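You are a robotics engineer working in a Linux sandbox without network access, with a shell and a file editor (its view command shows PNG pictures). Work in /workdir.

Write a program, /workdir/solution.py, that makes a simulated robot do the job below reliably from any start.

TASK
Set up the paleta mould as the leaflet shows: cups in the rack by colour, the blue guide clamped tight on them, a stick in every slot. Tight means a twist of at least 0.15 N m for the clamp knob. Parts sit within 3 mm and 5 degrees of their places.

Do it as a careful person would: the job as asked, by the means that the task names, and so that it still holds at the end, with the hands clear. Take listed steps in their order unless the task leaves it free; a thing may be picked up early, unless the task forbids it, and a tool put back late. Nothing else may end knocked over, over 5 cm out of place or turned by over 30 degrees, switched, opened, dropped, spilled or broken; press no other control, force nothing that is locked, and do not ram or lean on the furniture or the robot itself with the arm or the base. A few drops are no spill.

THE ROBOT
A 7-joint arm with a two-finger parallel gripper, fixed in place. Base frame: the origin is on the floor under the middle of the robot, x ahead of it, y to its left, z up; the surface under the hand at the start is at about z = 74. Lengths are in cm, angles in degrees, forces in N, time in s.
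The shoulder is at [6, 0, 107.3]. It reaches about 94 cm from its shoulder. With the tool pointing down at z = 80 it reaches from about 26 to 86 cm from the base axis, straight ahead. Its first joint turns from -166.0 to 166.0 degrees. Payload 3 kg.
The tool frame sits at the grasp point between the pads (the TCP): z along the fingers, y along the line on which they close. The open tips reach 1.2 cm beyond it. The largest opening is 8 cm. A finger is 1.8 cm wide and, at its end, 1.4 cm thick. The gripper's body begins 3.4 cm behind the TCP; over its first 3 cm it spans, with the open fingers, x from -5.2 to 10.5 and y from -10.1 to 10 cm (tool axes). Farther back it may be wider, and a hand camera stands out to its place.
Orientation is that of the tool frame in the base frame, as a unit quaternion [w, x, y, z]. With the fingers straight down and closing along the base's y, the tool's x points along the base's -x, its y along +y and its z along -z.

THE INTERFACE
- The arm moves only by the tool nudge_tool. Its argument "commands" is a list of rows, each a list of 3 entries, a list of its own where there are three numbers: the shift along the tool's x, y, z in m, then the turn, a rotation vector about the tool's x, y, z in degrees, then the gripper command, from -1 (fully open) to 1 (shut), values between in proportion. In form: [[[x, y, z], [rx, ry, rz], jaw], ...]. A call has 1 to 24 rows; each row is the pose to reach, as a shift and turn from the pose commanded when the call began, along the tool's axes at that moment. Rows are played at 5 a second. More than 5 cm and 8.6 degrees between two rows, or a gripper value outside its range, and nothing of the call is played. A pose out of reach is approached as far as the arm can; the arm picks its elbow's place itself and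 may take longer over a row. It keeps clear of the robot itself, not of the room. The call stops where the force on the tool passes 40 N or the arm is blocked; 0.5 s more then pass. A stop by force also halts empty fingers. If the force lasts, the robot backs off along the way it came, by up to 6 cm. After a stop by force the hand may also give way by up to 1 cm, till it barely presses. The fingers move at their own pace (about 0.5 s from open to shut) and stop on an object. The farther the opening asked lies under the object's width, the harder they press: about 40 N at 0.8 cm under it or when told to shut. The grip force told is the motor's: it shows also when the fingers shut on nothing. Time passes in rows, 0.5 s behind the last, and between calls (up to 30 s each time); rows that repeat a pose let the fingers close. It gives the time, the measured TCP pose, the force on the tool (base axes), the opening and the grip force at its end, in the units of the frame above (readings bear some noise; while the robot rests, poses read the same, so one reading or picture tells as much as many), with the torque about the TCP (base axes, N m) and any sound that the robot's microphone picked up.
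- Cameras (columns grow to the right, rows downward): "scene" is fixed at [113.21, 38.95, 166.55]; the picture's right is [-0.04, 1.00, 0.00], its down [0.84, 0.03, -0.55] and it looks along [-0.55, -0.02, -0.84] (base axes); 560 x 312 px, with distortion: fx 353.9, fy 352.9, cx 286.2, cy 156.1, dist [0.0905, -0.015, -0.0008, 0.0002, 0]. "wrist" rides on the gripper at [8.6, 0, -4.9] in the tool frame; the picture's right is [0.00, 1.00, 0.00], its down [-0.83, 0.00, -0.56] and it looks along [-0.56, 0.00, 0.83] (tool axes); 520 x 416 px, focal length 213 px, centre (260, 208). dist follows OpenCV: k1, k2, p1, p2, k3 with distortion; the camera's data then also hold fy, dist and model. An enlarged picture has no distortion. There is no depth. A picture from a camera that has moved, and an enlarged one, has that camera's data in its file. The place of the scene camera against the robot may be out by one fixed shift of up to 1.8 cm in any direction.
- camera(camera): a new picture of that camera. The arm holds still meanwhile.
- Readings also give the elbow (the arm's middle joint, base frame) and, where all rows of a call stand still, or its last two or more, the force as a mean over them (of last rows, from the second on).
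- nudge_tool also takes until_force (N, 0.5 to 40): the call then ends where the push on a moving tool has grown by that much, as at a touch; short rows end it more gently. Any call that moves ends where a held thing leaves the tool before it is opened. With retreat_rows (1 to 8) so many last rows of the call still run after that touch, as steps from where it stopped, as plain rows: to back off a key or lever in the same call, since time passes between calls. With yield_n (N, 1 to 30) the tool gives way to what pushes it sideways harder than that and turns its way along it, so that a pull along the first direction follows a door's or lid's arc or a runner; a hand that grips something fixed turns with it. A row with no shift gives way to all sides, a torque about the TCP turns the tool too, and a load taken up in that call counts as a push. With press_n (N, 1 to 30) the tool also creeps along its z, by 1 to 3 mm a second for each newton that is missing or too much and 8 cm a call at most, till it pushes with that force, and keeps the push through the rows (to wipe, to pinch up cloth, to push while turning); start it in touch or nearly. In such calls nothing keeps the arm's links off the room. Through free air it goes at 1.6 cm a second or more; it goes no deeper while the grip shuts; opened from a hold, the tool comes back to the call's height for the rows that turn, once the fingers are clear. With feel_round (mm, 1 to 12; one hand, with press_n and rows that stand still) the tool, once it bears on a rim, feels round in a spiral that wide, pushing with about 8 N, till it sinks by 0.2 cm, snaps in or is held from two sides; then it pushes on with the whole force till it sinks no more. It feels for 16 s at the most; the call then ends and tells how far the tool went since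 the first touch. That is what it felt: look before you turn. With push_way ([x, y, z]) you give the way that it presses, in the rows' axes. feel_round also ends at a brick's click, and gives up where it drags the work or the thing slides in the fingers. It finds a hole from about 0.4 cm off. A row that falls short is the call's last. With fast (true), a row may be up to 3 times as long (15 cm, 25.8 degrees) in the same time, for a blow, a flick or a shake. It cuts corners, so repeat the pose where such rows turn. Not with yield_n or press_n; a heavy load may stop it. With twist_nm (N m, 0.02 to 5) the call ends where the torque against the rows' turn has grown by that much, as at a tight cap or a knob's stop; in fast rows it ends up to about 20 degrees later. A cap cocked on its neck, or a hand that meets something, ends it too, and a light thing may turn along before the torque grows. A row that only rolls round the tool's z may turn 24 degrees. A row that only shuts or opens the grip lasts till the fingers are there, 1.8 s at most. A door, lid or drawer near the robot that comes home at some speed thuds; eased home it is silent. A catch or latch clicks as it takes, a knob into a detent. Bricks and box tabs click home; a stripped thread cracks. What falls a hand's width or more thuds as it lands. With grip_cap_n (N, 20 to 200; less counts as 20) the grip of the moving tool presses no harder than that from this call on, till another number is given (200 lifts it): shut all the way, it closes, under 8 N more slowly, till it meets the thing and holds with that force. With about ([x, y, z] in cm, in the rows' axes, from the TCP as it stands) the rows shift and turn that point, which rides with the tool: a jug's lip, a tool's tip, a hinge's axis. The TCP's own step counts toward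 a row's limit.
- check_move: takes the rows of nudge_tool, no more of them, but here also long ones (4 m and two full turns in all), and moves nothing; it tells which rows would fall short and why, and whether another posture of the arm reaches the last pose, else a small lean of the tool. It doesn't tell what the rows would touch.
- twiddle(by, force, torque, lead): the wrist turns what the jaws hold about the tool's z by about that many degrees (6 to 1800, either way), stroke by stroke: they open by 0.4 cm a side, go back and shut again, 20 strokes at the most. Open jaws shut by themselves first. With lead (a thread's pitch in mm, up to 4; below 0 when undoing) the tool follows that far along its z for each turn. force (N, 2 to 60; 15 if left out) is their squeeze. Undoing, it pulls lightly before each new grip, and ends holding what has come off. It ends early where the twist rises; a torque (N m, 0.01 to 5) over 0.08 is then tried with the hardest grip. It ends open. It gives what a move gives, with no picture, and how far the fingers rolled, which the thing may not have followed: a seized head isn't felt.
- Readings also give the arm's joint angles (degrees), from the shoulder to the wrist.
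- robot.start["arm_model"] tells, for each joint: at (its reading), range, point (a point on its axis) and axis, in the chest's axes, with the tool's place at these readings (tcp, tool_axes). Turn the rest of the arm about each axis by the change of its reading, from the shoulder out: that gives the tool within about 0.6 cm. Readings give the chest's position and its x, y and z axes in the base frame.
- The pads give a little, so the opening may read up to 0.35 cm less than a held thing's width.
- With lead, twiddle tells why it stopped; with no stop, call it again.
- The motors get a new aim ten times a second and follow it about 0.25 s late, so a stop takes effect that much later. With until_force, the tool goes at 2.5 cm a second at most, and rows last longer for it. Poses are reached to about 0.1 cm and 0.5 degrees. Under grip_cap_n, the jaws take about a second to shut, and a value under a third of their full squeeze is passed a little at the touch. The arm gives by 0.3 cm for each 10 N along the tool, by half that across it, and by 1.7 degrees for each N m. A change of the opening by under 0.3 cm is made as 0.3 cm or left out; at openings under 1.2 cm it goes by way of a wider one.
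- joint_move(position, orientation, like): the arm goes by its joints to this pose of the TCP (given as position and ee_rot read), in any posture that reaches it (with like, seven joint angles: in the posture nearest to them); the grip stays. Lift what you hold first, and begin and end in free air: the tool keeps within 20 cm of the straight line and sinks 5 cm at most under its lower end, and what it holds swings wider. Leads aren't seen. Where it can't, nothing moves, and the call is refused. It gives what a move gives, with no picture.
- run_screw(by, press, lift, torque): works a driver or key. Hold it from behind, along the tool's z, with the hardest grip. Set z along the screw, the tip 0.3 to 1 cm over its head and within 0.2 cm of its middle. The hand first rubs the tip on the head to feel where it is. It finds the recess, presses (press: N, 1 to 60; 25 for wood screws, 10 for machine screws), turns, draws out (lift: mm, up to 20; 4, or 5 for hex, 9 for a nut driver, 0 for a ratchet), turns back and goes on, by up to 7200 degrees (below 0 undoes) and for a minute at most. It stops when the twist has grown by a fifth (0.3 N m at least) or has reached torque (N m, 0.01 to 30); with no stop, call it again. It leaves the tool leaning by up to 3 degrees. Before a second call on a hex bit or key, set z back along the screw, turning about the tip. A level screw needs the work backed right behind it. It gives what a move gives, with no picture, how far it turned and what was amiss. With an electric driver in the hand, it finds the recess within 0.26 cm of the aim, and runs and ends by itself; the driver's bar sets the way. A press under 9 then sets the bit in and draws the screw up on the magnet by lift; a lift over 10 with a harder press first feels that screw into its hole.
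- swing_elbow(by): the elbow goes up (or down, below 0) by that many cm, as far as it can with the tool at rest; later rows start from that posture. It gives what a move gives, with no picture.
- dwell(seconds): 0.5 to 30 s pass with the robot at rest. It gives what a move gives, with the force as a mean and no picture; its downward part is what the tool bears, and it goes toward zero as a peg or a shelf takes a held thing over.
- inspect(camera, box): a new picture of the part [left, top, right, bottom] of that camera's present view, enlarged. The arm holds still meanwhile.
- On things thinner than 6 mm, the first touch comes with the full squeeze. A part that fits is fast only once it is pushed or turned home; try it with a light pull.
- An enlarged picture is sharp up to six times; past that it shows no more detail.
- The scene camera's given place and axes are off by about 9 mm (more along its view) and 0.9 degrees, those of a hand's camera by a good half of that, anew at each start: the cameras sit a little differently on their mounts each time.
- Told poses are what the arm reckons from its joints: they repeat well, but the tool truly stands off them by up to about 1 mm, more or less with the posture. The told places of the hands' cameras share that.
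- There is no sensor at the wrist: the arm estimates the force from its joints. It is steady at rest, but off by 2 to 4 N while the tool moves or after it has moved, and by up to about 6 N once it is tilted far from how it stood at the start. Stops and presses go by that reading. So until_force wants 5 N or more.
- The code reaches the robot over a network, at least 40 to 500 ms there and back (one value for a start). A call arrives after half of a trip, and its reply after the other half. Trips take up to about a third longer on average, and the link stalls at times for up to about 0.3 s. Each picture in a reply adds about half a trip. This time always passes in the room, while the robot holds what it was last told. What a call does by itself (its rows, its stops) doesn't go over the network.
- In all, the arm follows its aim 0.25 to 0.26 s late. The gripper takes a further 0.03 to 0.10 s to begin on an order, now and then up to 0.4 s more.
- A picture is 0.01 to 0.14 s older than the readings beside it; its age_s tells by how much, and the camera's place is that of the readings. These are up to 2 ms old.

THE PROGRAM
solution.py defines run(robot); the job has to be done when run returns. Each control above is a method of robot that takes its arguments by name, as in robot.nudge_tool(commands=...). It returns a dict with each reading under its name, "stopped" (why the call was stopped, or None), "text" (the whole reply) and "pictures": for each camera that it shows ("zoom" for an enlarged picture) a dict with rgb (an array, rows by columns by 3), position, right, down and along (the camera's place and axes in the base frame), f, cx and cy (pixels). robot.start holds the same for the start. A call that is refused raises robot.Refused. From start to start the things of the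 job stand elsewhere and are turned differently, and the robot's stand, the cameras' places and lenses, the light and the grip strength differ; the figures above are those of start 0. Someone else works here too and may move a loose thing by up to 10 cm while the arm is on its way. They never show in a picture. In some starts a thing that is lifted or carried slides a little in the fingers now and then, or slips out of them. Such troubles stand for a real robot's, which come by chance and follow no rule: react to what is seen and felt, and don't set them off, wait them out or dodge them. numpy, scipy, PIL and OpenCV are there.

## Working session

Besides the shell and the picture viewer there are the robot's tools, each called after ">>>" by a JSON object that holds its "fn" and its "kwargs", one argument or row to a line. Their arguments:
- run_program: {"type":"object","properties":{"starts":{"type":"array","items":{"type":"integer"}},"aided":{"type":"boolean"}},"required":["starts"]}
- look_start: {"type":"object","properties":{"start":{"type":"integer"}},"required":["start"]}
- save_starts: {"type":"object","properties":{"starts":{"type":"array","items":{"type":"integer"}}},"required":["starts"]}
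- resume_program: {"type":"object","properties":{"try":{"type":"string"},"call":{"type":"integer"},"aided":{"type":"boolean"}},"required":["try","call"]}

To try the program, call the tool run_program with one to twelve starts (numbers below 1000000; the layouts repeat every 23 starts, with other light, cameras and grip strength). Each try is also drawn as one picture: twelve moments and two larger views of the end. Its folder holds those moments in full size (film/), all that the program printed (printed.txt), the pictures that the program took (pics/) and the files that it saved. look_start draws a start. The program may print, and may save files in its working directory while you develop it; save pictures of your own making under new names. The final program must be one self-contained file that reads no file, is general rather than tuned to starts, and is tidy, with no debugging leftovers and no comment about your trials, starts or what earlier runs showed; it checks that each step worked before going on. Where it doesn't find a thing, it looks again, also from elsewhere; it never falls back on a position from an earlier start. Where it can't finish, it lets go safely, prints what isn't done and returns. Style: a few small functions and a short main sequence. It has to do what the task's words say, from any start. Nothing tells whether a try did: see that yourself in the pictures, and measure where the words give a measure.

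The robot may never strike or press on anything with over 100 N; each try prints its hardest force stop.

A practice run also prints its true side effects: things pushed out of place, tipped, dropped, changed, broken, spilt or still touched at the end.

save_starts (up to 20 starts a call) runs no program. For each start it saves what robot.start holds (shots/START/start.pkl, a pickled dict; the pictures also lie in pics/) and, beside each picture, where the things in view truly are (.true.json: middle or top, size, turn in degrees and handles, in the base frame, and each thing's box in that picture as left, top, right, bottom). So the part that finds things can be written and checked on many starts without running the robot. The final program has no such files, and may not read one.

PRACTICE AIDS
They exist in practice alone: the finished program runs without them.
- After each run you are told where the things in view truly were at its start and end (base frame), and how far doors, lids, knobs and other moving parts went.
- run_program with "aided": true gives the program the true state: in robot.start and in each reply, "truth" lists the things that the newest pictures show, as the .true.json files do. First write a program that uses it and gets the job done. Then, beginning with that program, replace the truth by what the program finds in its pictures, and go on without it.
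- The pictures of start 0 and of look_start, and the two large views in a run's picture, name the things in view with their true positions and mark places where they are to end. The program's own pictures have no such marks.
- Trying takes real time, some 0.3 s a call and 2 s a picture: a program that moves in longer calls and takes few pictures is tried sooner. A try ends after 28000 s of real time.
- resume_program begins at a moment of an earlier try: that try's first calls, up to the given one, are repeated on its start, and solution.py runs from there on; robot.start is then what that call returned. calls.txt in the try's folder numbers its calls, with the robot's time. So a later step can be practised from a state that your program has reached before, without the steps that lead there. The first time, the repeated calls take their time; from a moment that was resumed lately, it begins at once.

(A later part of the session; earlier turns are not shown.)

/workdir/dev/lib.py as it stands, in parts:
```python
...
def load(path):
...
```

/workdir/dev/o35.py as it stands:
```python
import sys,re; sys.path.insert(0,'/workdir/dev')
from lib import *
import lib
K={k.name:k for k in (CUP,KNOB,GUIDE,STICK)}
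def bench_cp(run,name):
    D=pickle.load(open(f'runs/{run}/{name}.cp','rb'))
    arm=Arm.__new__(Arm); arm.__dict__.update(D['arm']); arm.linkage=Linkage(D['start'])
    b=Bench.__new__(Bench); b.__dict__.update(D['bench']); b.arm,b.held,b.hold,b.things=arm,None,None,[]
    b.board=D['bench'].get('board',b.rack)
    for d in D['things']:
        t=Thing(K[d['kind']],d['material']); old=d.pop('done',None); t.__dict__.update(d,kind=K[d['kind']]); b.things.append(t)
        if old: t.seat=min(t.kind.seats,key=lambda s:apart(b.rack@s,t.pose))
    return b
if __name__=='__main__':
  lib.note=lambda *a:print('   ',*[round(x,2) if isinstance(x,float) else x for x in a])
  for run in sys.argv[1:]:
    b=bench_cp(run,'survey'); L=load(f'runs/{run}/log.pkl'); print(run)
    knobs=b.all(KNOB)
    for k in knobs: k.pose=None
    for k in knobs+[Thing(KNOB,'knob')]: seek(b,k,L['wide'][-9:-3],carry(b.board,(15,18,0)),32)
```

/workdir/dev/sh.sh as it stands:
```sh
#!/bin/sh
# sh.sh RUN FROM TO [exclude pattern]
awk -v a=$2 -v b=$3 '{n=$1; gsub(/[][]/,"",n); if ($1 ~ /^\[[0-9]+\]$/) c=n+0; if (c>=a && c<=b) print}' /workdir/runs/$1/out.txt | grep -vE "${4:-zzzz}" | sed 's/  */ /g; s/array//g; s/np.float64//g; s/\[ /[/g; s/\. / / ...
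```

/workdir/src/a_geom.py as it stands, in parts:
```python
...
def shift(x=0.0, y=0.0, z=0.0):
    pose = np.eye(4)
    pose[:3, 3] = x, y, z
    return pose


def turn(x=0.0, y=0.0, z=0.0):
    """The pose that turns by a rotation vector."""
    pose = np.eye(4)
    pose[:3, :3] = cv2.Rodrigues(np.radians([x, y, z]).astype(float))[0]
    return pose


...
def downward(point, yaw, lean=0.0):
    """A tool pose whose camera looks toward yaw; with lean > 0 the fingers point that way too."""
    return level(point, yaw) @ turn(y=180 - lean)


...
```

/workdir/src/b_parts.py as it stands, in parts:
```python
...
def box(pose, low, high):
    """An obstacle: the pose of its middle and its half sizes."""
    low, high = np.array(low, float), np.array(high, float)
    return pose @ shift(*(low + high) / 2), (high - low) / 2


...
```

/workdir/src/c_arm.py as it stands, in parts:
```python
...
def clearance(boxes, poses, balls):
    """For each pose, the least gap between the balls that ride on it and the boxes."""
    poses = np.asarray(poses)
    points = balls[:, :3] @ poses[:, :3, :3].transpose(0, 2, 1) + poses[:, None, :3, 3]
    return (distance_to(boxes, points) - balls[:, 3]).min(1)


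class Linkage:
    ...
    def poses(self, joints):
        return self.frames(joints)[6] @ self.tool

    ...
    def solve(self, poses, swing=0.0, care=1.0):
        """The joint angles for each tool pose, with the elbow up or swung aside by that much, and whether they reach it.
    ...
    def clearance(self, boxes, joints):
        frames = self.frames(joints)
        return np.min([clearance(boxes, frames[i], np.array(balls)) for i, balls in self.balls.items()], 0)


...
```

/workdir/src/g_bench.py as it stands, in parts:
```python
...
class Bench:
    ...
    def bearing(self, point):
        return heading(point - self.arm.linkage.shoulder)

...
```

```bash
cd /workdir && cat > /tmp/o.py <<'EOF'
import sys; sys.path.insert(0,'/workdir/dev')
from o35 import *
import re
b=bench_cp('043_start56','fail'); arm=b.arm; K=arm.linkage; print(K.range.T)
ref=[];ok=[]
for run in ['043_start56','043_start61','043_start63']:
    J=pickle.load(open(f'runs/{run}/log.pkl','rb'))['joints']; ok+=[j[4] for j in J]
    ref+=[[float(x) for x in re.findall(r'-?[\d.]+',l.split('refused')[1])] for l in open(f'runs/{run}/out.txt') if 'ELBOW' in l]
ok=np.array(ok); ok=ok[ok[:,0]>95]; ref=np.array(ref); tgt=K.solve(K.poses(ref),-0.1*ref[:,2])[0]
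blk=np.array([[117.0, 62.5, 4.0, 43.5, -9.6, 84.9, -28.6],[116.9, 62.1, 4.2, 42.7, -9.7, 85.9, -28.6],[110.7, 35.0, 6.0, 94.4, -5.9, 49.9, -60.8]])
for px,py in ((-15.5,16.5),(-16,15),(-17,16),(-15,18)):
    P=[box(shift(px,py)@turn(z=25),(-2,-2,70),(2,2,170))]
    print(px,py,'ok',np.sort(K.clearance(P,ok))[[0,1,2,3,5,8,12,20]],'blk',K.clearance(P,blk),'from',np.percentile(K.clearance(P,ref),[0,50,100]),'tgt',np.percentile(K.clearance(P,tgt),[0,50,100]))
P=[box(shift(-15.5,16.5)@turn(z=25),(-2,-2,70),(2,2,170))]
for pt in ((-30.1,56.3,86.5),(-30.1,62.3,90),(-28.6,67.5,90),(-23.9,62.2,90),(-17.5,56.3,88),(-30,75,78),(-38,50,78)):
    T=[downward(pt,180)]*7; j,r=K.solve(T,np.array([0,10,20,30,45,60,75])); print(pt,round(b.bearing(np.array(pt))),K.clearance(P,j),r*1)
EOF
python3 /tmp/o.py; W=150 dev/sh.sh 043_start61 519 580 "links|sight|close|lower|ELBOW" | head
```

```text
[[-164.  -99. -164.    6. -164.  -33. -209.]
 [ 164.   99.  164.  174.  164.  179.  119.]]
-15.5 16.5 ok [-2.78 -2.09 -1.71 -1.56 -1.21 -1.06 -0.64 -0.43] blk [-0.32 -0.35  0.42] from [-1.71 -0.01  2.28] tgt [-4.04 -1.66 -0.08]
-16 15 ok [-1.99 -1.7  -0.93 -0.62 -0.47 -0.13  0.44  0.66] blk [1.11 1.12 1.51] from [-0.62  1.39  3.37] tgt [-2.95 -0.56  1.03]
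-17 16 ok [-1.29 -1.21 -0.14  0.01  0.36  0.42  0.63  0.98] blk [0.43 0.42 1.99] from [-0.14  1.41  3.85] tgt [-2.6  -0.46  1.49]
-15 18 ok [-3.13 -2.8  -2.79 -2.3  -2.25 -2.15 -1.83 -1.58] blk [-1.64 -1.62 -0.67] from [-2.8  -1.27  1.19] tgt [-4.57 -2.7  -1.17]
(-30.1, 56.3, 86.5) 123 [-3.87 -1.52  0.81  3.36  7.8  13.09 17.88] [1 1 1 1 1 1 1]
(-30.1, 62.3, 90) 120 [-2.94 -0.67  1.45  3.65  7.38 11.58 15.93] [1 1 1 1 1 1 1]
(-28.6, 67.5, 90) 117 [-1.27  0.6   2.37  4.27  7.42 10.75 14.01] [1 1 1 1 1 1 1]
(-23.9, 62.2, 90) 116 [-0.88  1.4   3.54  5.88  9.92 14.7  18.56] [1 1 1 1 1 1 1]
(-17.5, 56.3, 88) 113 [ 0.35  2.45  4.57  6.82 11.03 16.8  19.52] [1 1 1 1 1 1 1]
(-30, 75, 78) 116 [ 1.14  8.28 -1.06 -3.45  5.94  5.54 12.07] [0 0 0 0 0 0 0]
(-38, 50, 78) 131 [-6.31 -5.17 -2.11  0.83  5.83 11.36 16.14] [1 1 1 1 1 1 1]
[519] hover knob 0.0 [-0.01 0.07 -0 0 0 0 ]
[519] TROUBLE something has moved [12.72 27.16 5.64 -171.43 54.24 -0.82] 4.09
[534] seek knob 7 0.0 None
[534] seek knob 20 0.85 [10.6 35.35 -0.03 0 0 -88.45]
[541] ! nudge_tool t=945.1 stopped in row 4: the arm was blocked (arm near the robot's body); the commanded pose is n {} [-28.57, 67.53, 90.09] [117.0
[541] TROUBLE a move was stopped: stopped in row 4: the arm was blocked (arm near the robot's body); the commanded pose is now the measured one [10.39
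[542] ! nudge_tool t=946.3 stopped in row 2: the arm was blocked (arm near the robot's body); the commanded pose is n {} [-28.59, 67.62, 91.19] [116.9
[555] seek knob 7 0.9 [10.58 35.35 -0.02 0 0 -88.22]
[555] plan knob 0.88 [10.58 35.35 -0.02 0 0 -88.22] hold [-0 0 1.65 0 180 0 ] 2.8 stop [0 -14.2 10.75 0 0 -0 ]
[562] hover knob 0.83 [-0.01 0.04 -0 0 0 -1.2 ]
```

```bash
cd /workdir && wc -l src/*.py && cat src/a_geom.py src/b_parts.py src/c_arm.py
```

```text
    88 src/a_geom.py
    73 src/b_parts.py
   197 src/c_arm.py
   212 src/d_see.py
   161 src/e_survey.py
   238 src/f_things.py
   126 src/f_u_sticks.py
   120 src/g_bench.py
   223 src/h_find.py
   206 src/i_plan.py
   290 src/j_handle.py
   227 src/k_steps.py
    19 src/z_main.py
  2180 total
"""Sets up the paleta mould: cups by colour, guide, two clamp knobs, eight sticks.

Lengths are in cm and angles in degrees; poses are 4x4 matrices in the base frame.
"""
import copy
import itertools
from collections import namedtuple

import cv2
import numpy as np
from scipy.ndimage import binary_fill_holes
from scipy.optimize import least_squares
from scipy.spatial import ConvexHull
from scipy.spatial.transform import Rotation

X, Y, Z = np.eye(3)


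class Trouble(Exception):
    """A step could not be done."""


class Lost(Trouble):
    """A thing was not found."""


# ---------------------------------------------------------------- poses

def shift(x=0.0, y=0.0, z=0.0):
    pose = np.eye(4)
    pose[:3, 3] = x, y, z
    return pose


def turn(x=0.0, y=0.0, z=0.0):
    """The pose that turns by a rotation vector."""
    pose = np.eye(4)
    pose[:3, :3] = cv2.Rodrigues(np.radians([x, y, z]).astype(float))[0]
    return pose


def inv(pose):
    return np.linalg.inv(pose)


def carry(pose, points):
    return np.asarray(points, float) @ pose[:3, :3].T + pose[:3, 3]


def rotvec(pose):
    return Rotation.from_matrix(pose[:3, :3]).as_rotvec(degrees=True)


def unit(v):
    return v / np.maximum(np.linalg.norm(v, axis=-1, keepdims=True), 1e-9)


def angle(a, b):
    return np.degrees(np.arccos(np.clip(unit(a) @ unit(b), -1, 1)))


def heading(v):
    return np.degrees(np.arctan2(v[1], v[0]))


def apart(a, b):
    return np.linalg.norm(a[:3, 3] - b[:3, 3])


def level(point, yaw):
    return shift(*point) @ turn(z=yaw)


def downward(point, yaw, lean=0.0):
    """A tool pose whose camera looks toward yaw; with lean > 0 the fingers point that way too."""
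    return level(point, yaw) @ turn(y=180 - lean)


def between(a, b, step=4.0, turn_step=7.0):
    """Poses on the straight way from a to b, without a."""
    spin = rotvec(inv(a) @ b)
    count = int(max(apart(a, b) / step, np.linalg.norm(spin) / turn_step)) + 1
    return [shift(*(b[:3, 3] - a[:3, 3]) * k) @ a @ turn(*spin * k)
            for k in np.arange(1, count + 1) / count]


def grid(*axes):
    return np.stack(np.meshgrid(*axes, indexing="ij"), -1)


# ---------------------------------------------------------------- what the things look like
# The rack's frame lies on the board, under the rack's middle: x toward its label, y along it.
# The board's frame is that of a rack in its usual place.

BOARD_HEIGHT = 75.2
TABLE_DROP = 1.2
TABLE = (-32.0, -60.0, -6.0), (48.0, 60.0, -TABLE_DROP)
BOARD = (-11.0, -39.9, -TABLE_DROP), (21.8, 39.9, 0.0)
RACK_BOXES = [((-6.0, -15.4, 0), (6.0, 15.4, 0.3)), ((-5.2, -13.2, 0), (5.2, 13.2, 6.2)),
              ((-5.2, 13.1, 0), (5.2, 15.3, 9.3)), ((-5.2, -15.3, 0), (5.2, -13.1, 9.3)),
              ((-0.3, 13.9, 9), (0.3, 14.5, 11.5)), ((-0.3, -14.5, 9), (0.3, -13.9, 11.5))]
SUPPORTS = [((10.0, y - 0.6, 0), (18.0, y + 0.6, 1.2)) for y in (-9.5, 9.5)]
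COLUMNS = (-9.3, -3.1, 3.1, 9.3)
PLACES = [(x, y) for y in COLUMNS for x in (-2.6, 2.6)]
STUDS = (-14.2, 14.2)
WINDOW_TOP, BLOCK_TOP, STUD_TOP = 6.15, 9.3, 11.5
GUIDE_THICK = 0.8
GUIDE_TOP, THREAD_START = BLOCK_TOP + GUIDE_THICK, STUD_TOP - 0.75
DOTS = np.array([(x, y + side, 0) for x in (-2.4, 2.4) for y in COLUMNS for side in (-1.55, 1.55)])
HOLDER = (-4.8, -8.4, 0.0), (4.8, 8.4, 3.0)
HOLDER_PLACE, GUIDE_PLACE = (2.5, 29.8, 0.0), (14.0, 0.0, 2.0)
POCKETS = [(x, y) for y in (-6.3, -2.1, 2.1, 6.3) for x in (-3.0, 3.0)]
LEAFLET_WIDTH, LEAFLET_HEIGHT, LEAFLET_LEAN = 42.0, 29.9, 30.0
PADS = np.array([(0.9, -4.9, 1.04), (0.9, 4.9, 1.04)])
FINGERTIP = np.array([-0.9, 0.0, 1.1])
WOOD = np.array([190.0, 157.0, 112.0])
MARGIN = 0.65
CELL = 0.5
CUP_SEAT, STICK_SEAT, STICK_LENGTH = 0.5, 0.9, 11.4
POLE_BEARING = 108.0
KNOB_TWIST = 0.3
COLOURS = ("red", "yellow", "green", "purple")


def outline(half_x, half_y, z=0.0, x=0.0, y=0.0):
    """The four edges of a level rectangle, each as its two ends, counter-clockwise."""
    return loop(np.array([(x + a * half_x, y + b * half_y, z) for a, b in ((1, 1), (-1, 1), (-1, -1), (1, -1))]))


def ring(half_x, half_y, z, radius, count=16):
    """Points round a level rectangle with rounded corners."""
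    a = (np.arange(count) + 0.5) * 2 * np.pi / count
    return np.stack([np.sign(np.cos(a)) * (half_x - radius) + radius * np.cos(a),
                     np.sign(np.sin(a)) * (half_y - radius) + radius * np.sin(a), np.full(count, z)], 1)


def loop(points):
    return np.stack([points, np.roll(points, -1, 0)], 1)


def lathe(*profile):
    return np.concatenate([ring(radius, radius, z, radius, 24) for radius, z in profile])


def prism(half_x, half_y, radius, *heights):
    return np.concatenate([ring(half_x, half_y, z, radius) for z in heights])


def box(pose, low, high):
    """An obstacle: the pose of its middle and its half sizes."""
    low, high = np.array(low, float), np.array(high, float)
    return pose @ shift(*(low + high) / 2), (high - low) / 2


RACK_EDGES = np.concatenate([outline(1.25, 2.54, WINDOW_TOP, x, y) for x, y in PLACES]
                            + [outline(5.0, 1.08, BLOCK_TOP, 0, y) for y in STUDS])
BOARD_EDGES = outline(16.4, 39.9, 0, 5.4)
STUD = lathe((0.3, BLOCK_TOP), (0.3, STUD_TOP - 0.1), (0.2, STUD_TOP))
HOLDER_EDGES = outline(4.8, 8.4, 3.0)
LEAFLET_FACE = shift(z=0.6) @ turn(y=-LEAFLET_LEAN) @ shift(z=LEAFLET_HEIGHT / 2) @ turn(y=90)
LEAFLET_EDGES = carry(LEAFLET_FACE, outline(LEAFLET_HEIGHT / 2, LEAFLET_WIDTH / 2))


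# ---------------------------------------------------------------- the arm's shape and reach

def hand_balls(opening):
    """Balls (x, y, z, radius) in the tool's frame that stand for fingers, body, camera and mount."""
    balls = []
    for side in (-1, 1):
        pad = opening / 2
        balls += [(x, side * (pad + y), z, 0.4) for x in (-0.5, 0.5) for y in (0.4, 1.0) for z in (0.8, 0.2, -0.4)]
        balls += [(x, side * (pad + y), z, 0.55) for x in (-0.45, 0.45) for y, z in ((1.4, -1.3), (2.0, -2.3), (2.1, -3.1))]
    balls += [(x, y, -4.3, 0.95) for x in (-1.15, 1.15) for y in np.linspace(-9.1, 9.1, 15)]
    balls += [(0, y, z, 2.6) for y in np.linspace(-7.6, 7.6, 7) for z in (-6.3, -9.0)]
    balls += [(x, y, z, 0.6) for x in (-4.75, -3.5) for y in (-1.05, 0, 1.05) for z in (-5.2, -8.0)]
    balls += [(9.3, 0, -6.3, 1.85), (6.8, 0, -7.8, 1.0), (5.0, 0, -8.7, 1.0)]
    balls += [(0, 0, -13.0, 4.7), (0, -6.0, -13.0, 3.6), (0, 8.5, -12.0, 2.2)]
    return np.array(balls)


def distance_to(boxes, points):
    """The signed distance of each point to the nearest box."""
    nearest = np.full(points.shape[:-1], 99.0)
    for pose, half in boxes:
        out = np.abs((points - pose[:3, 3]) @ pose[:3, :3]) - half
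        nearest = np.minimum(nearest, np.linalg.norm(np.maximum(out, 0), axis=-1) + np.minimum(out.max(-1), 0))
    return nearest


def clearance(boxes, poses, balls):
    """For each pose, the least gap between the balls that ride on it and the boxes."""
    poses = np.asarray(poses)
    points = balls[:, :3] @ poses[:, :3, :3].transpose(0, 2, 1) + poses[:, None, :3, 3]
    return (distance_to(boxes, points) - balls[:, 3]).min(1)


class Linkage:
    """Forward and inverse kinematics for many postures at once."""

    def __init__(self, start):
        model = start["arm_model"]
        chest = shift(*start["chest position"])
        chest[:3, :3] = np.transpose(start["chest axes"])
        self.points = carry(chest, model["point"])
        self.axes = unit(np.array(model["axis"]) @ chest[:3, :3].T)
        self.at, self.range = np.array(model["at"]), np.array(model["range"])
        self.tool = shift(*carry(chest, model["tcp"]))
        self.tool[:3, :3] = Rotation.from_matrix(chest[:3, :3] @ np.transpose(model["tool_axes"])).as_matrix()
        self.shoulder = self.points[1]
        p, a = self.points, self.axes
        forearm = [(22, 0, 5.8), (18, 4.5, 4.8), (13, 7.5, 3.4), (8, 8.5, 3.4), (12, 3, 4.0), (0, 7.5, 5.0), (0, 4, 5.2)]
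        elbow = np.array([p[3] + side * a[3] for side in (-5.6, 0, 5.6)])
        rims = [p[3] + side * a[3] + x * a[2] + y * np.cross(a[2], a[3]) for side in (-8.5, 8.5) for x, y, _ in ring(3.3, 3.3, 0, 3.3, 10)]
        self.balls = {
            2: [(*p[2] - d * a[2], 5.8) for d in (1, 7, 13, 19)] + [(*rim, 2.3) for rim in rims]
            + [(*ball + share * (p[2] - 13 * a[2] - ball), 5.5) for ball in elbow for share in (0, 0.25, 0.5)],
            3: [(*ball + share * (p[4] - 26 * a[4] - ball), 5.5) for ball in elbow for share in (0.25, 0.5, 1)],
            4: [(*p[4] - d * a[4] + side * a[5], radius) for d, side, radius in forearm],
            5: [(*p[4], 4.9), (*(p[4] + p[6] - 10.7 * a[6]) / 2, 4.9)] + [(*p[6] - d * a[6], 4.6) for d in (7, 11, 15)]}

    def frames(self, joints):
        """How each link has moved since the start, for rows of joint angles."""
        moved, frames = np.eye(4), []
        for i in range(7):
            spin = Rotation.from_rotvec(np.outer(joints[:, i] - self.at[i], self.axes[i]), degrees=True).as_matrix()
            step = np.tile(np.eye(4), (len(joints), 1, 1))
            step[:, :3, :3], step[:, :3, 3] = spin, self.points[i] - spin @ self.points[i]
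            moved = moved @ step
            frames.append(moved)
        return frames

    def poses(self, joints):
        return self.frames(joints)[6] @ self.tool

    def spans(self, poses):
        """Whether the stretched arm is long enough for each tool pose."""
        shoulder, elbow, wrist = self.points[[1, 3, 4]]
        x, y, z = carry(inv(self.tool), wrist)
        here = (np.linalg.inv(poses) @ np.append(self.shoulder, 1)).T
        return np.hypot(np.hypot(*here[:2]) - np.hypot(x, y), here[2] - z) < np.linalg.norm([elbow - shoulder, wrist - elbow], axis=1).sum()

    def solve(self, poses, swing=0.0, care=1.0):
        """The joint angles for each tool pose, with the elbow up or swung aside by that much, and whether they reach it.

        Care scales the room that is kept from the joints' limits.
        """
        poses = np.asarray(poses)
        bearing = np.degrees(np.arctan2(*(poses[:, :3, 3] - self.shoulder).T[1::-1]))
        joints = np.tile([0.0, 30, 0, 95, 0, 55, 0], (len(poses), 1))
        joints[:, 2], joints[:, 4] = swing, -swing
        joints[:, 0] = bearing - joints[:, 2] / 6
        joints[:, 6] = bearing - np.degrees(np.arctan2(-poses[:, 0, 1], poses[:, 1, 1]))
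        free = [0, 1, 3, 4, 5, 6]
        for damping in np.geomspace(8, 0.02, 22):
            frames = self.frames(joints)
            now = frames[6] @ self.tool
            spin = Rotation.from_matrix(poses[:, :3, :3] @ now[:, :3, :3].transpose(0, 2, 1)).as_rotvec()
            miss = np.concatenate([poses[:, :3, 3] - now[:, :3, 3], 20 * spin], 1)
            axes = np.stack([frames[i][:, :3, :3] @ self.axes[i] for i in free], 1)
            pivots = np.stack([frames[i][:, :3, :3] @ self.points[i] + frames[i][:, :3, 3] for i in free], 1)
            rates = np.concatenate([np.cross(axes, now[:, None, :3, 3] - pivots), 20 * axes], 2)
            step = np.linalg.solve(rates @ rates.transpose(0, 2, 1) + damping ** 2 * np.eye(6), rates @ miss[..., None])
            joints[:, free] += np.clip(np.degrees(step[..., 0]), -25, 25)
            joints[:, 3] = np.maximum(joints[:, 3], 31)
        joints[:, 6] = (joints[:, 6] - self.range[6].mean() + 180) % 360 + self.range[6].mean() - 180
        spare = care * np.array([8, 3, 0, 12, 40, 12, 12])
        inside = (joints > self.range[:, 0] + spare) & (joints < self.range[:, 1] - spare)
        return joints, (np.linalg.norm(miss, axis=1) < 0.05) & inside.all(1)

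    def clearance(self, boxes, joints):
        frames = self.frames(joints)
        return np.min([clearance(boxes, frames[i], np.array(balls)) for i, balls in self.balls.items()], 0)


# ---------------------------------------------------------------- moving and looking

class Arm:
    """The robot, in absolute poses, with its corrected cameras."""

    def __init__(self, robot):
        self.robot = robot
        self.linkage = Linkage(robot.start)
        self.opening = 8.0
        self.mounts = []
        self.skew = {"wrist": np.eye(4), "scene": np.eye(4)}
        self.gain = {"wrist": np.ones(3), "scene": np.ones(3)}
        self.note(robot.start)
        self.steady(robot.start["pictures"]["wrist"])

    def note(self, reply):
        w, x, y, z = reply["ee_rot"]
        self.pose = shift(*reply["position"])
        self.pose[:3, :3] = Rotation.from_quat([x, y, z, w]).as_matrix()
        self.joints, self.width = np.array(reply["joint angles"]), reply["width"]
        self.force, self.steadied = np.array(reply["force"]), False
        return reply

    def steady(self, picture):
        """Takes the tool's pose from the hand camera's place, which is told with less noise."""
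        camera = camera_pose(picture)
        if not self.steadied:
            self.mounts.append(inv(self.pose) @ camera)
        mount = np.mean(self.mounts, 0)
        mount[:3, :3] = Rotation.from_matrix(mount[:3, :3]).as_matrix()
        self.pose, self.steadied = camera @ inv(mount), True

    def follow(self, poses, **options):
        """Moves through the poses; gives the reason for a stop, or None."""
        for first in range(0, len(poses), 24):
            steps = [inv(self.pose) @ pose for pose in poses[first:first + 24]]
            rows = [[(step[:3, 3] / 100).tolist(), rotvec(step).tolist(), 1 - self.opening / 4] for step in steps]
            reply = self.note(self.robot.nudge_tool(commands=rows, **options))
            if reply["stopped"]:
                return reply["stopped"]
        return None

    def line(self, pose, step=3.0, **options):
        return self.follow(between(self.pose, pose, step) + [pose], **options)

    def rise(self, height, step=3.0):
        return self.line(shift(z=height) @ self.pose, step)

    def jaws(self, opening, **options):
        self.opening = float(np.clip(opening, 0, 8))
        self.follow([self.pose] * 3, **options)

    def pose_elbow(self, swing, slack=5):
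        """Brings the elbow toward that swing in small steps, as far as the robot lets it, with the tool at rest in free air."""
        pose = self.pose
        x, y, z, w = Rotation.from_matrix(pose[:3, :3]).as_quat()
        for _ in range(7):
            change = swing - self.joints[2]
            (like,), (reached,) = self.linkage.solve([pose], self.joints[2] + np.clip(1.1 * change, -22, 22), 0.3)
            if abs(change) < slack or not reached:
                return
            try:
                self.note(self.robot.joint_move(position=pose[:3, 3].tolist(), orientation=[w, x, y, z], like=like.tolist()))
            except self.robot.Refused:
                note('ELBOW refused', self.joints)
                return

    def look(self, camera="wrist"):
        picture = self.robot.camera(camera=camera)["pictures"][camera]
        if camera == "wrist":
            self.steady(picture)
        return View(self, camera, picture)

    def zoom(self, view, points, margin=8):
        """An enlarged picture of the points, or the view itself where that gains nothing."""
        size = np.array(view.rgb.shape[1::-1])
        pixels = view.project(np.reshape(points, (-1, 3)))
        low, high = np.clip(pixels.min(0) - margin, 0, size), np.clip(pixels.max(0) + margin, 0, size)
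        if (high - low).min() < 4 or ((high - low) / size).max() > 0.85:
            return view
        half = np.maximum((high - low) / 2, size / 12)
        middle = np.clip((low + high) / 2, half, size - half)
        frame = [int(v) for v in (*middle - half, *middle + half)]
        return View(self, view.camera, self.robot.inspect(camera=view.camera, box=frame)["pictures"]["zoom"])
```

```bash
cd /workdir && cat src/g_bench.py src/i_plan.py
```

```text
# ---------------------------------------------------------------- the bench: what stands where, and safe ways between

class Bench:
    """What is known about the table, and moves that keep clear of it."""

    def __init__(self, robot):
        self.arm = Arm(robot)
        self.board = self.rack = self.leaflet = self.holder = None
        self.things = []
        self.held = self.hold = None

    def all(self, kind):
        return [thing for thing in self.things if thing.kind is kind]

    def fixtures(self):
        boxes = [box(self.board, *corners) for corners in [TABLE, BOARD] + SUPPORTS] + [box(self.rack, *corners) for corners in RACK_BOXES]
        boxes.append(box(self.leaflet @ LEAFLET_FACE, (-LEAFLET_HEIGHT / 2, -LEAFLET_WIDTH / 2, -0.5),
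                         (LEAFLET_HEIGHT / 2, LEAFLET_WIDTH / 2, 0.3)))
        boxes.append(box(self.leaflet, (-22, -LEAFLET_WIDTH / 2, 0), (-12, LEAFLET_WIDTH / 2, 20)))
        return boxes + [box(self.holder, *HOLDER)]

    def obstacles(self, without=None):
        return self.fixtures() + [box(thing.pose, *corners) for thing in self.things for corners in thing.kind.boxes
                                  if thing.pose is not None and thing not in (without, self.held)]

    def keep_outs(self):
        """The obstacles, and all the room into which a part may have been moved."""
        return self.obstacles() + [box(self.board, (-14, -55, -20), (30, 45, 11.5))]

    def move_rack(self, pose):
        """Notes where the rack is now; what sits in it goes along."""
        for thing in self.things:
            if thing.done:
                thing.pose = pose @ inv(self.rack) @ thing.pose
        self.rack = pose

    def free_seats(self, thing):
        """The seats for its kind that no other thing takes up."""
        others = [inv(self.rack) @ other.pose for other in self.all(thing.kind) if other is not thing and other.pose is not None]
        return [seat for seat in thing.kind.seats if all(apart(seat, pose) > 2 for pose in others)]

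    def gaps(self, poses, joints, boxes, opening=None):
        """The gaps that the hand with its load, and the arm, leave at each pose."""
        balls = hand_balls(self.arm.width if opening is None else opening)
        if self.held:
            load = self.held.kind.balls
            balls = np.concatenate([balls, np.column_stack([carry(self.held.in_hand, load[:, :3]), load[:, 3]])])
        return clearance(boxes, poses, balls), self.arm.linkage.clearance(boxes, joints)

    def route(self, goal, swing, height):
        """Three legs to the goal (up to that height, across by the joints, down), the joint angles on each and whether they reach."""
        arm, linkage = self.arm, self.arm.linkage
        start, end = [shift(z=max(height - pose[2, 3], 0)) @ pose for pose in (arm.pose, goal)]
        up, down = [arm.pose] + between(arm.pose, start, 3), [end] + between(end, goal, 3)
        joints, reached = linkage.solve(up + [start, end] + down, np.repeat([arm.joints[2], 0, swing], [len(up), 2, len(down)]), 0.4)
        first, last = joints[len(up):len(up) + 2]
        first[6] += np.round((arm.joints[6] - first[6]) / 360) * 360
        across = np.linspace(first, last, int((np.abs(last - first) / [3, 3, 5, 5, 6, 6, 6]).max()) + 2)
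        legs = up, [start] + list(linkage.poses(across)[1:-1]) + [end], down
        return legs, (joints[:len(up)], across, joints[-len(down):]), reached[len(up) + 1:].all()

    def travel(self, goal, swing=0.0):
        """Goes to a pose in free air by the lowest clear way, and arrives with the elbow at that swing."""
        arm, boxes, best = self.arm, self.keep_outs(), (-99, None)
        for height in min(arm.pose[2, 3], goal[2, 3]) + np.array([0, 2, 4, 6, 9, 12, 16, 21, 27, 34, 42]):
            legs, joints, reached = self.route(goal, swing, height)
            up, across, down = [np.array(self.gaps(*leg, boxes)).T - (1.5, 4.5) for leg in zip(legs, joints)]
            spare = min((up - np.minimum(up[0] - 0.1, 0)).min(), across.min(), (down - np.minimum(down[-1] - 0.1, 0)).min())
            if reached and spare > best[0]:
                best = spare, legs
            if best[0] >= 0:
                break
        if best[0] < -1:
            raise Trouble("no clear way for the arm")
        for leg, elbow in zip(best[1], (None, 0.0, swing)):
            way = [pose for a, b in zip([arm.pose] + leg[1:], leg[1:]) for pose in between(a, b, 4.6, 8)]
            while way:
                if elbow is not None:
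                    arm.pose_elbow(elbow)
                count = 6 if elbow is not None and abs(arm.joints[2] - elbow) > 20 else 24
                part, way = way[:count], way[count:]
                if way or apart(arm.pose, part[-1]) > 0.25 or np.linalg.norm(rotvec(inv(arm.pose) @ part[-1])) > 0.5:
                    stop = arm.follow(between(arm.pose, part[0], 4.9, 8.5) + part[1:])
                    if stop:
                        raise Trouble(f"a move was stopped: {stop}")

    def hidden(self, view, thing):
        """Whether something else stands between the camera and a thing."""
        return distance_to(self.obstacles(thing), np.linspace(view.pose[:3, 3], thing.middle, 60)).min() < 0.7

    def bearing(self, point):
        return heading(point - self.arm.linkage.shoulder)

    def reach(self, thing):
        return np.linalg.norm((thing.middle - self.arm.linkage.shoulder)[:2])

    def view_of(self, point, distance, yaw, lean=0.0):
        """Looks at a point with the hand camera, from as near to the wished stand as the arm can."""
        mount, stands = self.arm.mounts[0], []
        for farther, swing, tilt in itertools.product((0, 4, 9, 16), (0, 20, -20, 45, -45, 80, -80), (0, 12, -12, 26)):
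            pose = downward((0, 0, 0), self.bearing(point) + yaw + swing, lean + tilt)
            pose[:3, 3] = point - carry(pose @ mount, (distance + farther) * Z)
            crowded = max(self.bearing(pose[:3, 3]) - POLE_BEARING - 15, 0)
            stands.append((farther / 4 + abs(swing) / 20 + abs(tilt) / 12 + crowded / 4, pose))
        poses = [pose for _, pose in sorted(stands, key=lambda stand: stand[0])]
        joints, reached = self.arm.linkage.solve(poses)
        hand, links = self.gaps(poses, joints, self.keep_outs())
        good = np.flatnonzero(reached & (hand > 2) & (links > 4))
        if not len(good):
            raise Trouble("no place to look from")
        self.travel(poses[good[0]])
        return self.arm.look()

    def views_of(self, frame, points, yaws, lean):
        """Enlarged pictures of the points, from these yaws to the frame's x."""
        middle = points.mean(0)
        square = (heading(frame[:3, 0]) - self.bearing(middle) + 90) % 180 - 90
        return [self.arm.zoom(self.view_of(middle, 24, square + yaw, lean), points, 12) for yaw in yaws]


# ---------------------------------------------------------------- choosing holds

Step = namedtuple("Step", "cost hold tool stop seat swing", defaults=(None, None, 0.0))
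REGRIP_COST = 2.5


def strain(bench, thing, tools, width, swing=0.0):
    """What it costs to hold a thing with the tool at each pose; infinite where the arm can't, or would touch.

    For a stick the fingertips may graze the ground, and close at a slope.
    """
    costs, boxes = np.full(len(tools), np.inf), bench.obstacles(thing)
    graze, slope = (0.35, 0.35) if thing.kind is STICK else (0.0, 0.15)
    tools = shift(z=graze) @ tools
    live = np.flatnonzero((tools[:, 2, 2] < -0.4) & (np.abs(tools[:, 2, 1]) < slope) & bench.arm.linkage.spans(tools))
    if not len(live):
        return costs
    boxes = [one for one in boxes if distance_to([one], tools[live, :3, 3]).min() < 45]
    near = [one for one in boxes if distance_to([one], tools[live, :3, 3]).min() < 20]
    gap = clearance(near, tools[live], hand_balls(width + 2 * MARGIN))
    live, gap = live[gap > 0.12], gap[gap > 0.12]
    if len(live):
        joints, reached = bench.arm.linkage.solve(tools[live], swing)
        room = bench.arm.linkage.clearance(boxes, joints)
        cost = (2 * np.exp(-gap / 0.3) + 2 * np.exp(-room / 1.5) + 2 * (1 + tools[live, 2, 2]) + 0.5 * ramp(joints[:, 3], 55, 31)
                + ramp(np.abs(joints[:, 6] + 45), 100, 150) + ramp(np.abs(tools[live, 2, 1]), 0.1, 0.3))
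        costs[live] = np.where(reached & (room > 1.2), cost, np.inf)
    return costs


def with_headroom(bench, costs, tools, heights):
    """The costs of tool poses, infinite where the arm can't also hold the tool that much higher."""
    live, raised = np.isfinite(costs), np.array(tools)
    raised[..., 2, 3] += heights
    if live.any():
        live[live] = bench.arm.linkage.solve(raised[live], care=0.6)[1]
    return np.where(live, costs, np.inf)


def hold_costs(bench, thing, poses, holds):
    """For each pose of a thing and each hold, the least cost and the tool's pose, over the thing's like sides."""
    tools = np.asarray(poses)[:, None, None] @ np.array(thing.kind.likes) @ np.array([hold.pose for hold in holds])[:, None]
    costs, widths = np.empty(tools.shape[:3]), np.array([hold.width for hold in holds])
    for width in set(widths):
        some = tools[:, widths == width]
        costs[:, widths == width] = strain(bench, thing, some.reshape(-1, 4, 4), width).reshape(some.shape[:3])
    best = costs.argmin(2)[..., None, None, None]
    return costs.min(2) + [hold.cost for hold in holds], np.take_along_axis(tools, best, 2)[:, :, 0]


def free_spot(bench, thing):
    """The middle of the emptiest level patch within easy reach, short of where the elbow meets the robot's pole."""
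    boxes = bench.obstacles(thing)
    points = carry(bench.board, grid(np.arange(-20, 30, 2.0), np.arange(-50, 50, 2.0), [0.0]).reshape(-1, 3))
    heights = ground(boxes, points[:, None] + ring(6, 6, 0, 6, 8))
    points[:, 2] = heights[:, 0]
    offsets = (points - bench.arm.linkage.shoulder).T
    reach = np.hypot(*offsets[:2])
    merit = np.minimum(distance_to(boxes[2:], points + 5 * Z), 18) - 0.5 * np.maximum(np.abs(reach - 62) - 6, 0)
    merit -= 0.02 * np.linalg.norm(points - thing.middle, axis=1) + np.maximum(heading(offsets) - POLE_BEARING + 8, 0)
    return points[np.where((np.ptp(heights, axis=1) < 0.1) & (heights[:, 0] > 0), merit, -99).argmax()]


def stops_for(bench, thing, high=True):
    """Poses in which a thing may be set down for a new hold; a knob has room to be turned over on the guide."""
    spots = [free_spot(bench, thing)]
    if thing.kind is KNOB and high and covered(bench):
        spots += [carry(bench.rack, (0, y, GUIDE_TOP)) for y in (-7.0, 7.0)]
    return [level(spot, bench.bearing(spot) + yaw) @ rest for spot in spots for rest in thing.kind.rests[:2 + (thing.kind is CUP)]
            for yaw in np.arange(0, 360 / thing.kind.sides if rest[2, 2] > 0.5 else 360, 45)]


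def plan(bench, thing, seats, direct=False):
    """The cheapest first step toward one of the seats, or None where no hold reaches the thing."""
    holds, stops = thing.kind.holds, [bench.rack @ seat for seat in seats]
    (here,), (tools,) = hold_costs(bench, thing, [thing.pose], holds)
    at_release = [hold._replace(pose=shift(z=hold.drop) @ hold.pose, cost=hold.cost if hold.final else np.inf) for hold in holds]
    onward = there = with_headroom(bench, *hold_costs(bench, thing, stops, at_release), [thing.kind.hover - hold.drop for hold in holds])
    if not direct and (here + there).min() > REGRIP_COST and np.isfinite(here).any():
        stops += stops_for(bench, thing)
        costs = hold_costs(bench, thing, stops[len(seats):], holds)[0]
        for _ in range(4):
            onward = np.vstack([there, costs + (costs + onward.min(0)).min(1)[:, None] + REGRIP_COST])
    stop, hold = np.unravel_index((here + onward).argmin(), onward.shape)
    cost = here[hold] + onward[stop, hold]
    return Step(cost, holds[hold], tools[hold], stops[stop], seats[stop] if stop < len(seats) else None) if np.isfinite(cost) else None


def pinches(thing, yaw):
    """The nearest points at which fingers that close across that yaw meet two sides of a thing: each with width and slant."""
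    frame = level(thing.middle, yaw)
    for corners, _ in thing.kind.bodies:
        corners = carry(inv(frame) @ thing.pose, corners)
        faces = ConvexHull(corners).equations
        sides = faces[faces[:, 1] > 0], faces[faces[:, 1] <= 0] * (1, -1, 1, 1)
        for z in corners[:, 2].max() - np.array([0.2, 0.5, 0.9, 1.4]):
            found = []
            for x in np.arange(corners[:, 0].min() + 0.2, 0.6, 0.3):
                depths = [-(side @ (x, 0, z, 1)) / np.maximum(side[:, 1], 1e-6) for side in sides]
                slant = max(angle(side[depth.argmin(), :3], Y) for side, depth in zip(sides, depths))
                left, right = depths[0].min(), depths[1].min()
                if slant < 27 and 1.2 < left + right < 8 - 2 * MARGIN:
                    found.append((carry(frame, (x, (left - right) / 2, z)), left + right, slant))
            yield from found[:3]


def plan_fetch(bench, thing):
    """A pinch with the very fingertips and the arm stretched out, for a thing that no proper hold reaches; or None."""
    tools, doubts, widths, steps = [], [], [], []
    for yaw in bench.bearing(thing.middle) + np.array([0, 7, -7, 15, -15, 25, -25, 37, -37, 50, -50, 70, -70]):
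        stances = [(downward((0, 0, 0), yaw + 180, -lean) @ shift(-x, 0, -z), doubt) for lean in (0, 10, 18, 22, 26, 29, 32, 36, 40, 45)
                   for x, z, doubt in ((0, 0.2, 0), (0.2, 0.6, 0.4), (-0.4, 0.9, 1), (0.1, 0.9, 1), (0.6, 0.9, 1.5))]
        for (point, width, slant), (stance, doubt) in itertools.product(pinches(thing, yaw), stances):
            tools.append(shift(*point) @ stance)
            doubts.append(doubt + slant / 15 + 0.3 * np.linalg.norm(point - thing.middle))
            widths.append(min(round(2 * width + 0.3 + 1.8 * np.tan(np.radians(slant))) / 2, 8 - 2 * MARGIN))
    tools, doubts, widths = np.array(tools), np.array(doubts), np.array(widths)
    for swings in ((0,), (-30, 30), (-60, 60)):
        for swing, width in itertools.product(swings, set(widths)):
            some = tools[widths == width]
            costs = strain(bench, thing, some, width, swing) + doubts[widths == width]
            tool = some[costs.argmin()]
            steps += [Step(costs.min(), Hold(inv(thing.pose) @ tool, width, 0), tool, swing=swing)] * int(np.isfinite(costs.min()))
        if steps:
            return min(steps, key=lambda step: step.cost)
    return None


def at_its_turn(bench, thing):
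    """The bench as it will stand when a cup or a knob is needed."""
    later, guide = copy.copy(bench), copy.copy(bench.all(GUIDE)[0])
    later.things = [other for other in bench.things if other is thing or other.kind in (KNOB, STICK)] + [guide]
    if thing.kind is KNOB:
        guide.seat, guide.pose = GUIDE.seats[0], bench.rack @ GUIDE.seats[0]
    return later


def sweeps(bench, thing, cup, way, length):
    """Steps in which a cup is set down behind a thing, to push it so far along that heading."""
    (here,), (tools,) = hold_costs(bench, cup, [cup.pose], CUP.holds)
    frame, boxes = level(thing.middle, way), bench.obstacles(thing)
    walls = np.pad(np.linspace(*np.split(CUP.corners, 2), 30).reshape(-1, 3), ((0, 0), (0, 1)))
    back, _, foot = carry(inv(frame) @ thing.pose, thing.kind.corners).min(0)
    for side, (heel, lean) in itertools.product((0, 0.9, -0.9, 1.6, -1.6), ((0, 0), (0, 15), (0, 30), (15, 0), (-15, 0), (25, 0), (-25, 0))):
        start = frame @ shift(back - 0.5 - lean / 20, side, foot + 0.4 + abs(heel) / 27) @ turn(heel, lean) @ shift(x=-0.9)
        end = shift(*frame[:3, 0] * (length + 0.5)) @ start
        path = between(start, end, 2) + [start]
        if min(clearance(boxes, shift(*frame[:3, 1] * miss) @ path, walls).min() for miss in (-0.4, 0.4)) > 0.2:
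            costs = here + hold_costs(bench, cup, [start, end], CUP.holds)[0].sum(0) + abs(side) + (abs(heel) + lean) / 30
            yield Step(costs.min(), CUP.holds[costs.argmin()], tools[costs.argmin()], start), end[:3, 3] - start[:3, 3]


def fetch_costs(bench, thing):
    """What it costs to fetch a thing now, and at its turn."""
    steps = plan_fetch(bench, thing), plan_fetch(at_its_turn(bench, thing), thing)
    return [step.cost if step else np.inf for step in steps]


def slides(bench, thing, ways, lengths):
    """The headings and lengths by which a thing could slide freely, each with the bench and the thing as they would then stand."""
    moved, trial, boxes = copy.copy(thing), copy.copy(bench), bench.obstacles(thing)
    trial.things = [moved if other is thing else other for other in bench.things]
    for way, length in itertools.product(heading(bench.board[:3, 0]) + ways, lengths):
        moved.pose = shift(*carry(turn(z=way), length * X)) @ thing.pose
        if clearance(boxes, shift(z=0.3) @ between(thing.pose, moved.pose, 1), thing.kind.balls).min() > -0.1:
            yield way, length, trial, moved


def plan_rake(bench, thing, cup, limit):
    """A push with a cup that leaves a thing where fetching it costs less than the limit: a step and a shift, or None."""
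    pushes = []
    for way, length, trial, moved in slides(bench, thing, np.arange(84, 277, 8), (2, 3.5, 6, 9, 13, 18)):
        cost = min(fetch_costs(trial, moved))
        if cost < limit:
            pushes += [(2 * cost + push.cost + length / 8, push, travel) for push, travel in sweeps(bench, thing, cup, way, length)]
    return cheapest(pushes)


def plan_drag(bench, stick):
    """A tool pose with the shut fingertips on a stick, and a shift that brings it to where a hold reaches it; or None."""
    tools = np.array([downward(carry(stick.pose, height * Z), yaw, -lean) @ shift(*side * Y - FINGERTIP) for height in (0.7, 3, 5.7, 8.4, 10.7)
                      for yaw in range(0, 360, 20) for lean in (10, 25, 40) for side in (-0.7, 0.7)])
    here, pulls = strain(bench, stick, tools, -2 * MARGIN), []
    tools, here = tools[np.isfinite(here)], here[np.isfinite(here)]
    for _, length, trial, moved in slides(bench, stick, np.arange(0, 360, 15), (2, 4, 7, 11, 16) * bool(len(tools))):
        step, travel = plan(trial, moved, bench.free_seats(stick)[:2]), moved.middle - stick.middle
        if step:
            costs = here + sum(strain(bench, stick, shift(*travel * share) @ tools, -2 * MARGIN) for share in (0.33, 0.67, 1)) / 3
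            pulls.append((step.cost + costs.min() + length / 5, tools[costs.argmin()], travel))
    return cheapest(pulls)


def cheapest(options):
    """Of tuples that begin with a cost, the rest of the cheapest; None where none is finite."""
    best = min(options, key=lambda option: option[0], default=[np.inf])
    return best[1:] if np.isfinite(best[0]) else None


def easiest(bench, poses, height=4.0):
    """Of these poses of the held thing and their likes, the one that the tool lowers it to most easily from that height, or None."""
    poses = [pose @ like for pose in poses for like in bench.held.kind.likes]
    tools = shift(z=0.3) @ np.array(poses) @ inv(bench.held.in_hand)
    costs = with_headroom(bench, strain(bench, bench.held, tools, bench.arm.width), tools, height)
    return poses[costs.argmin()] if np.isfinite(costs.min()) else None
```

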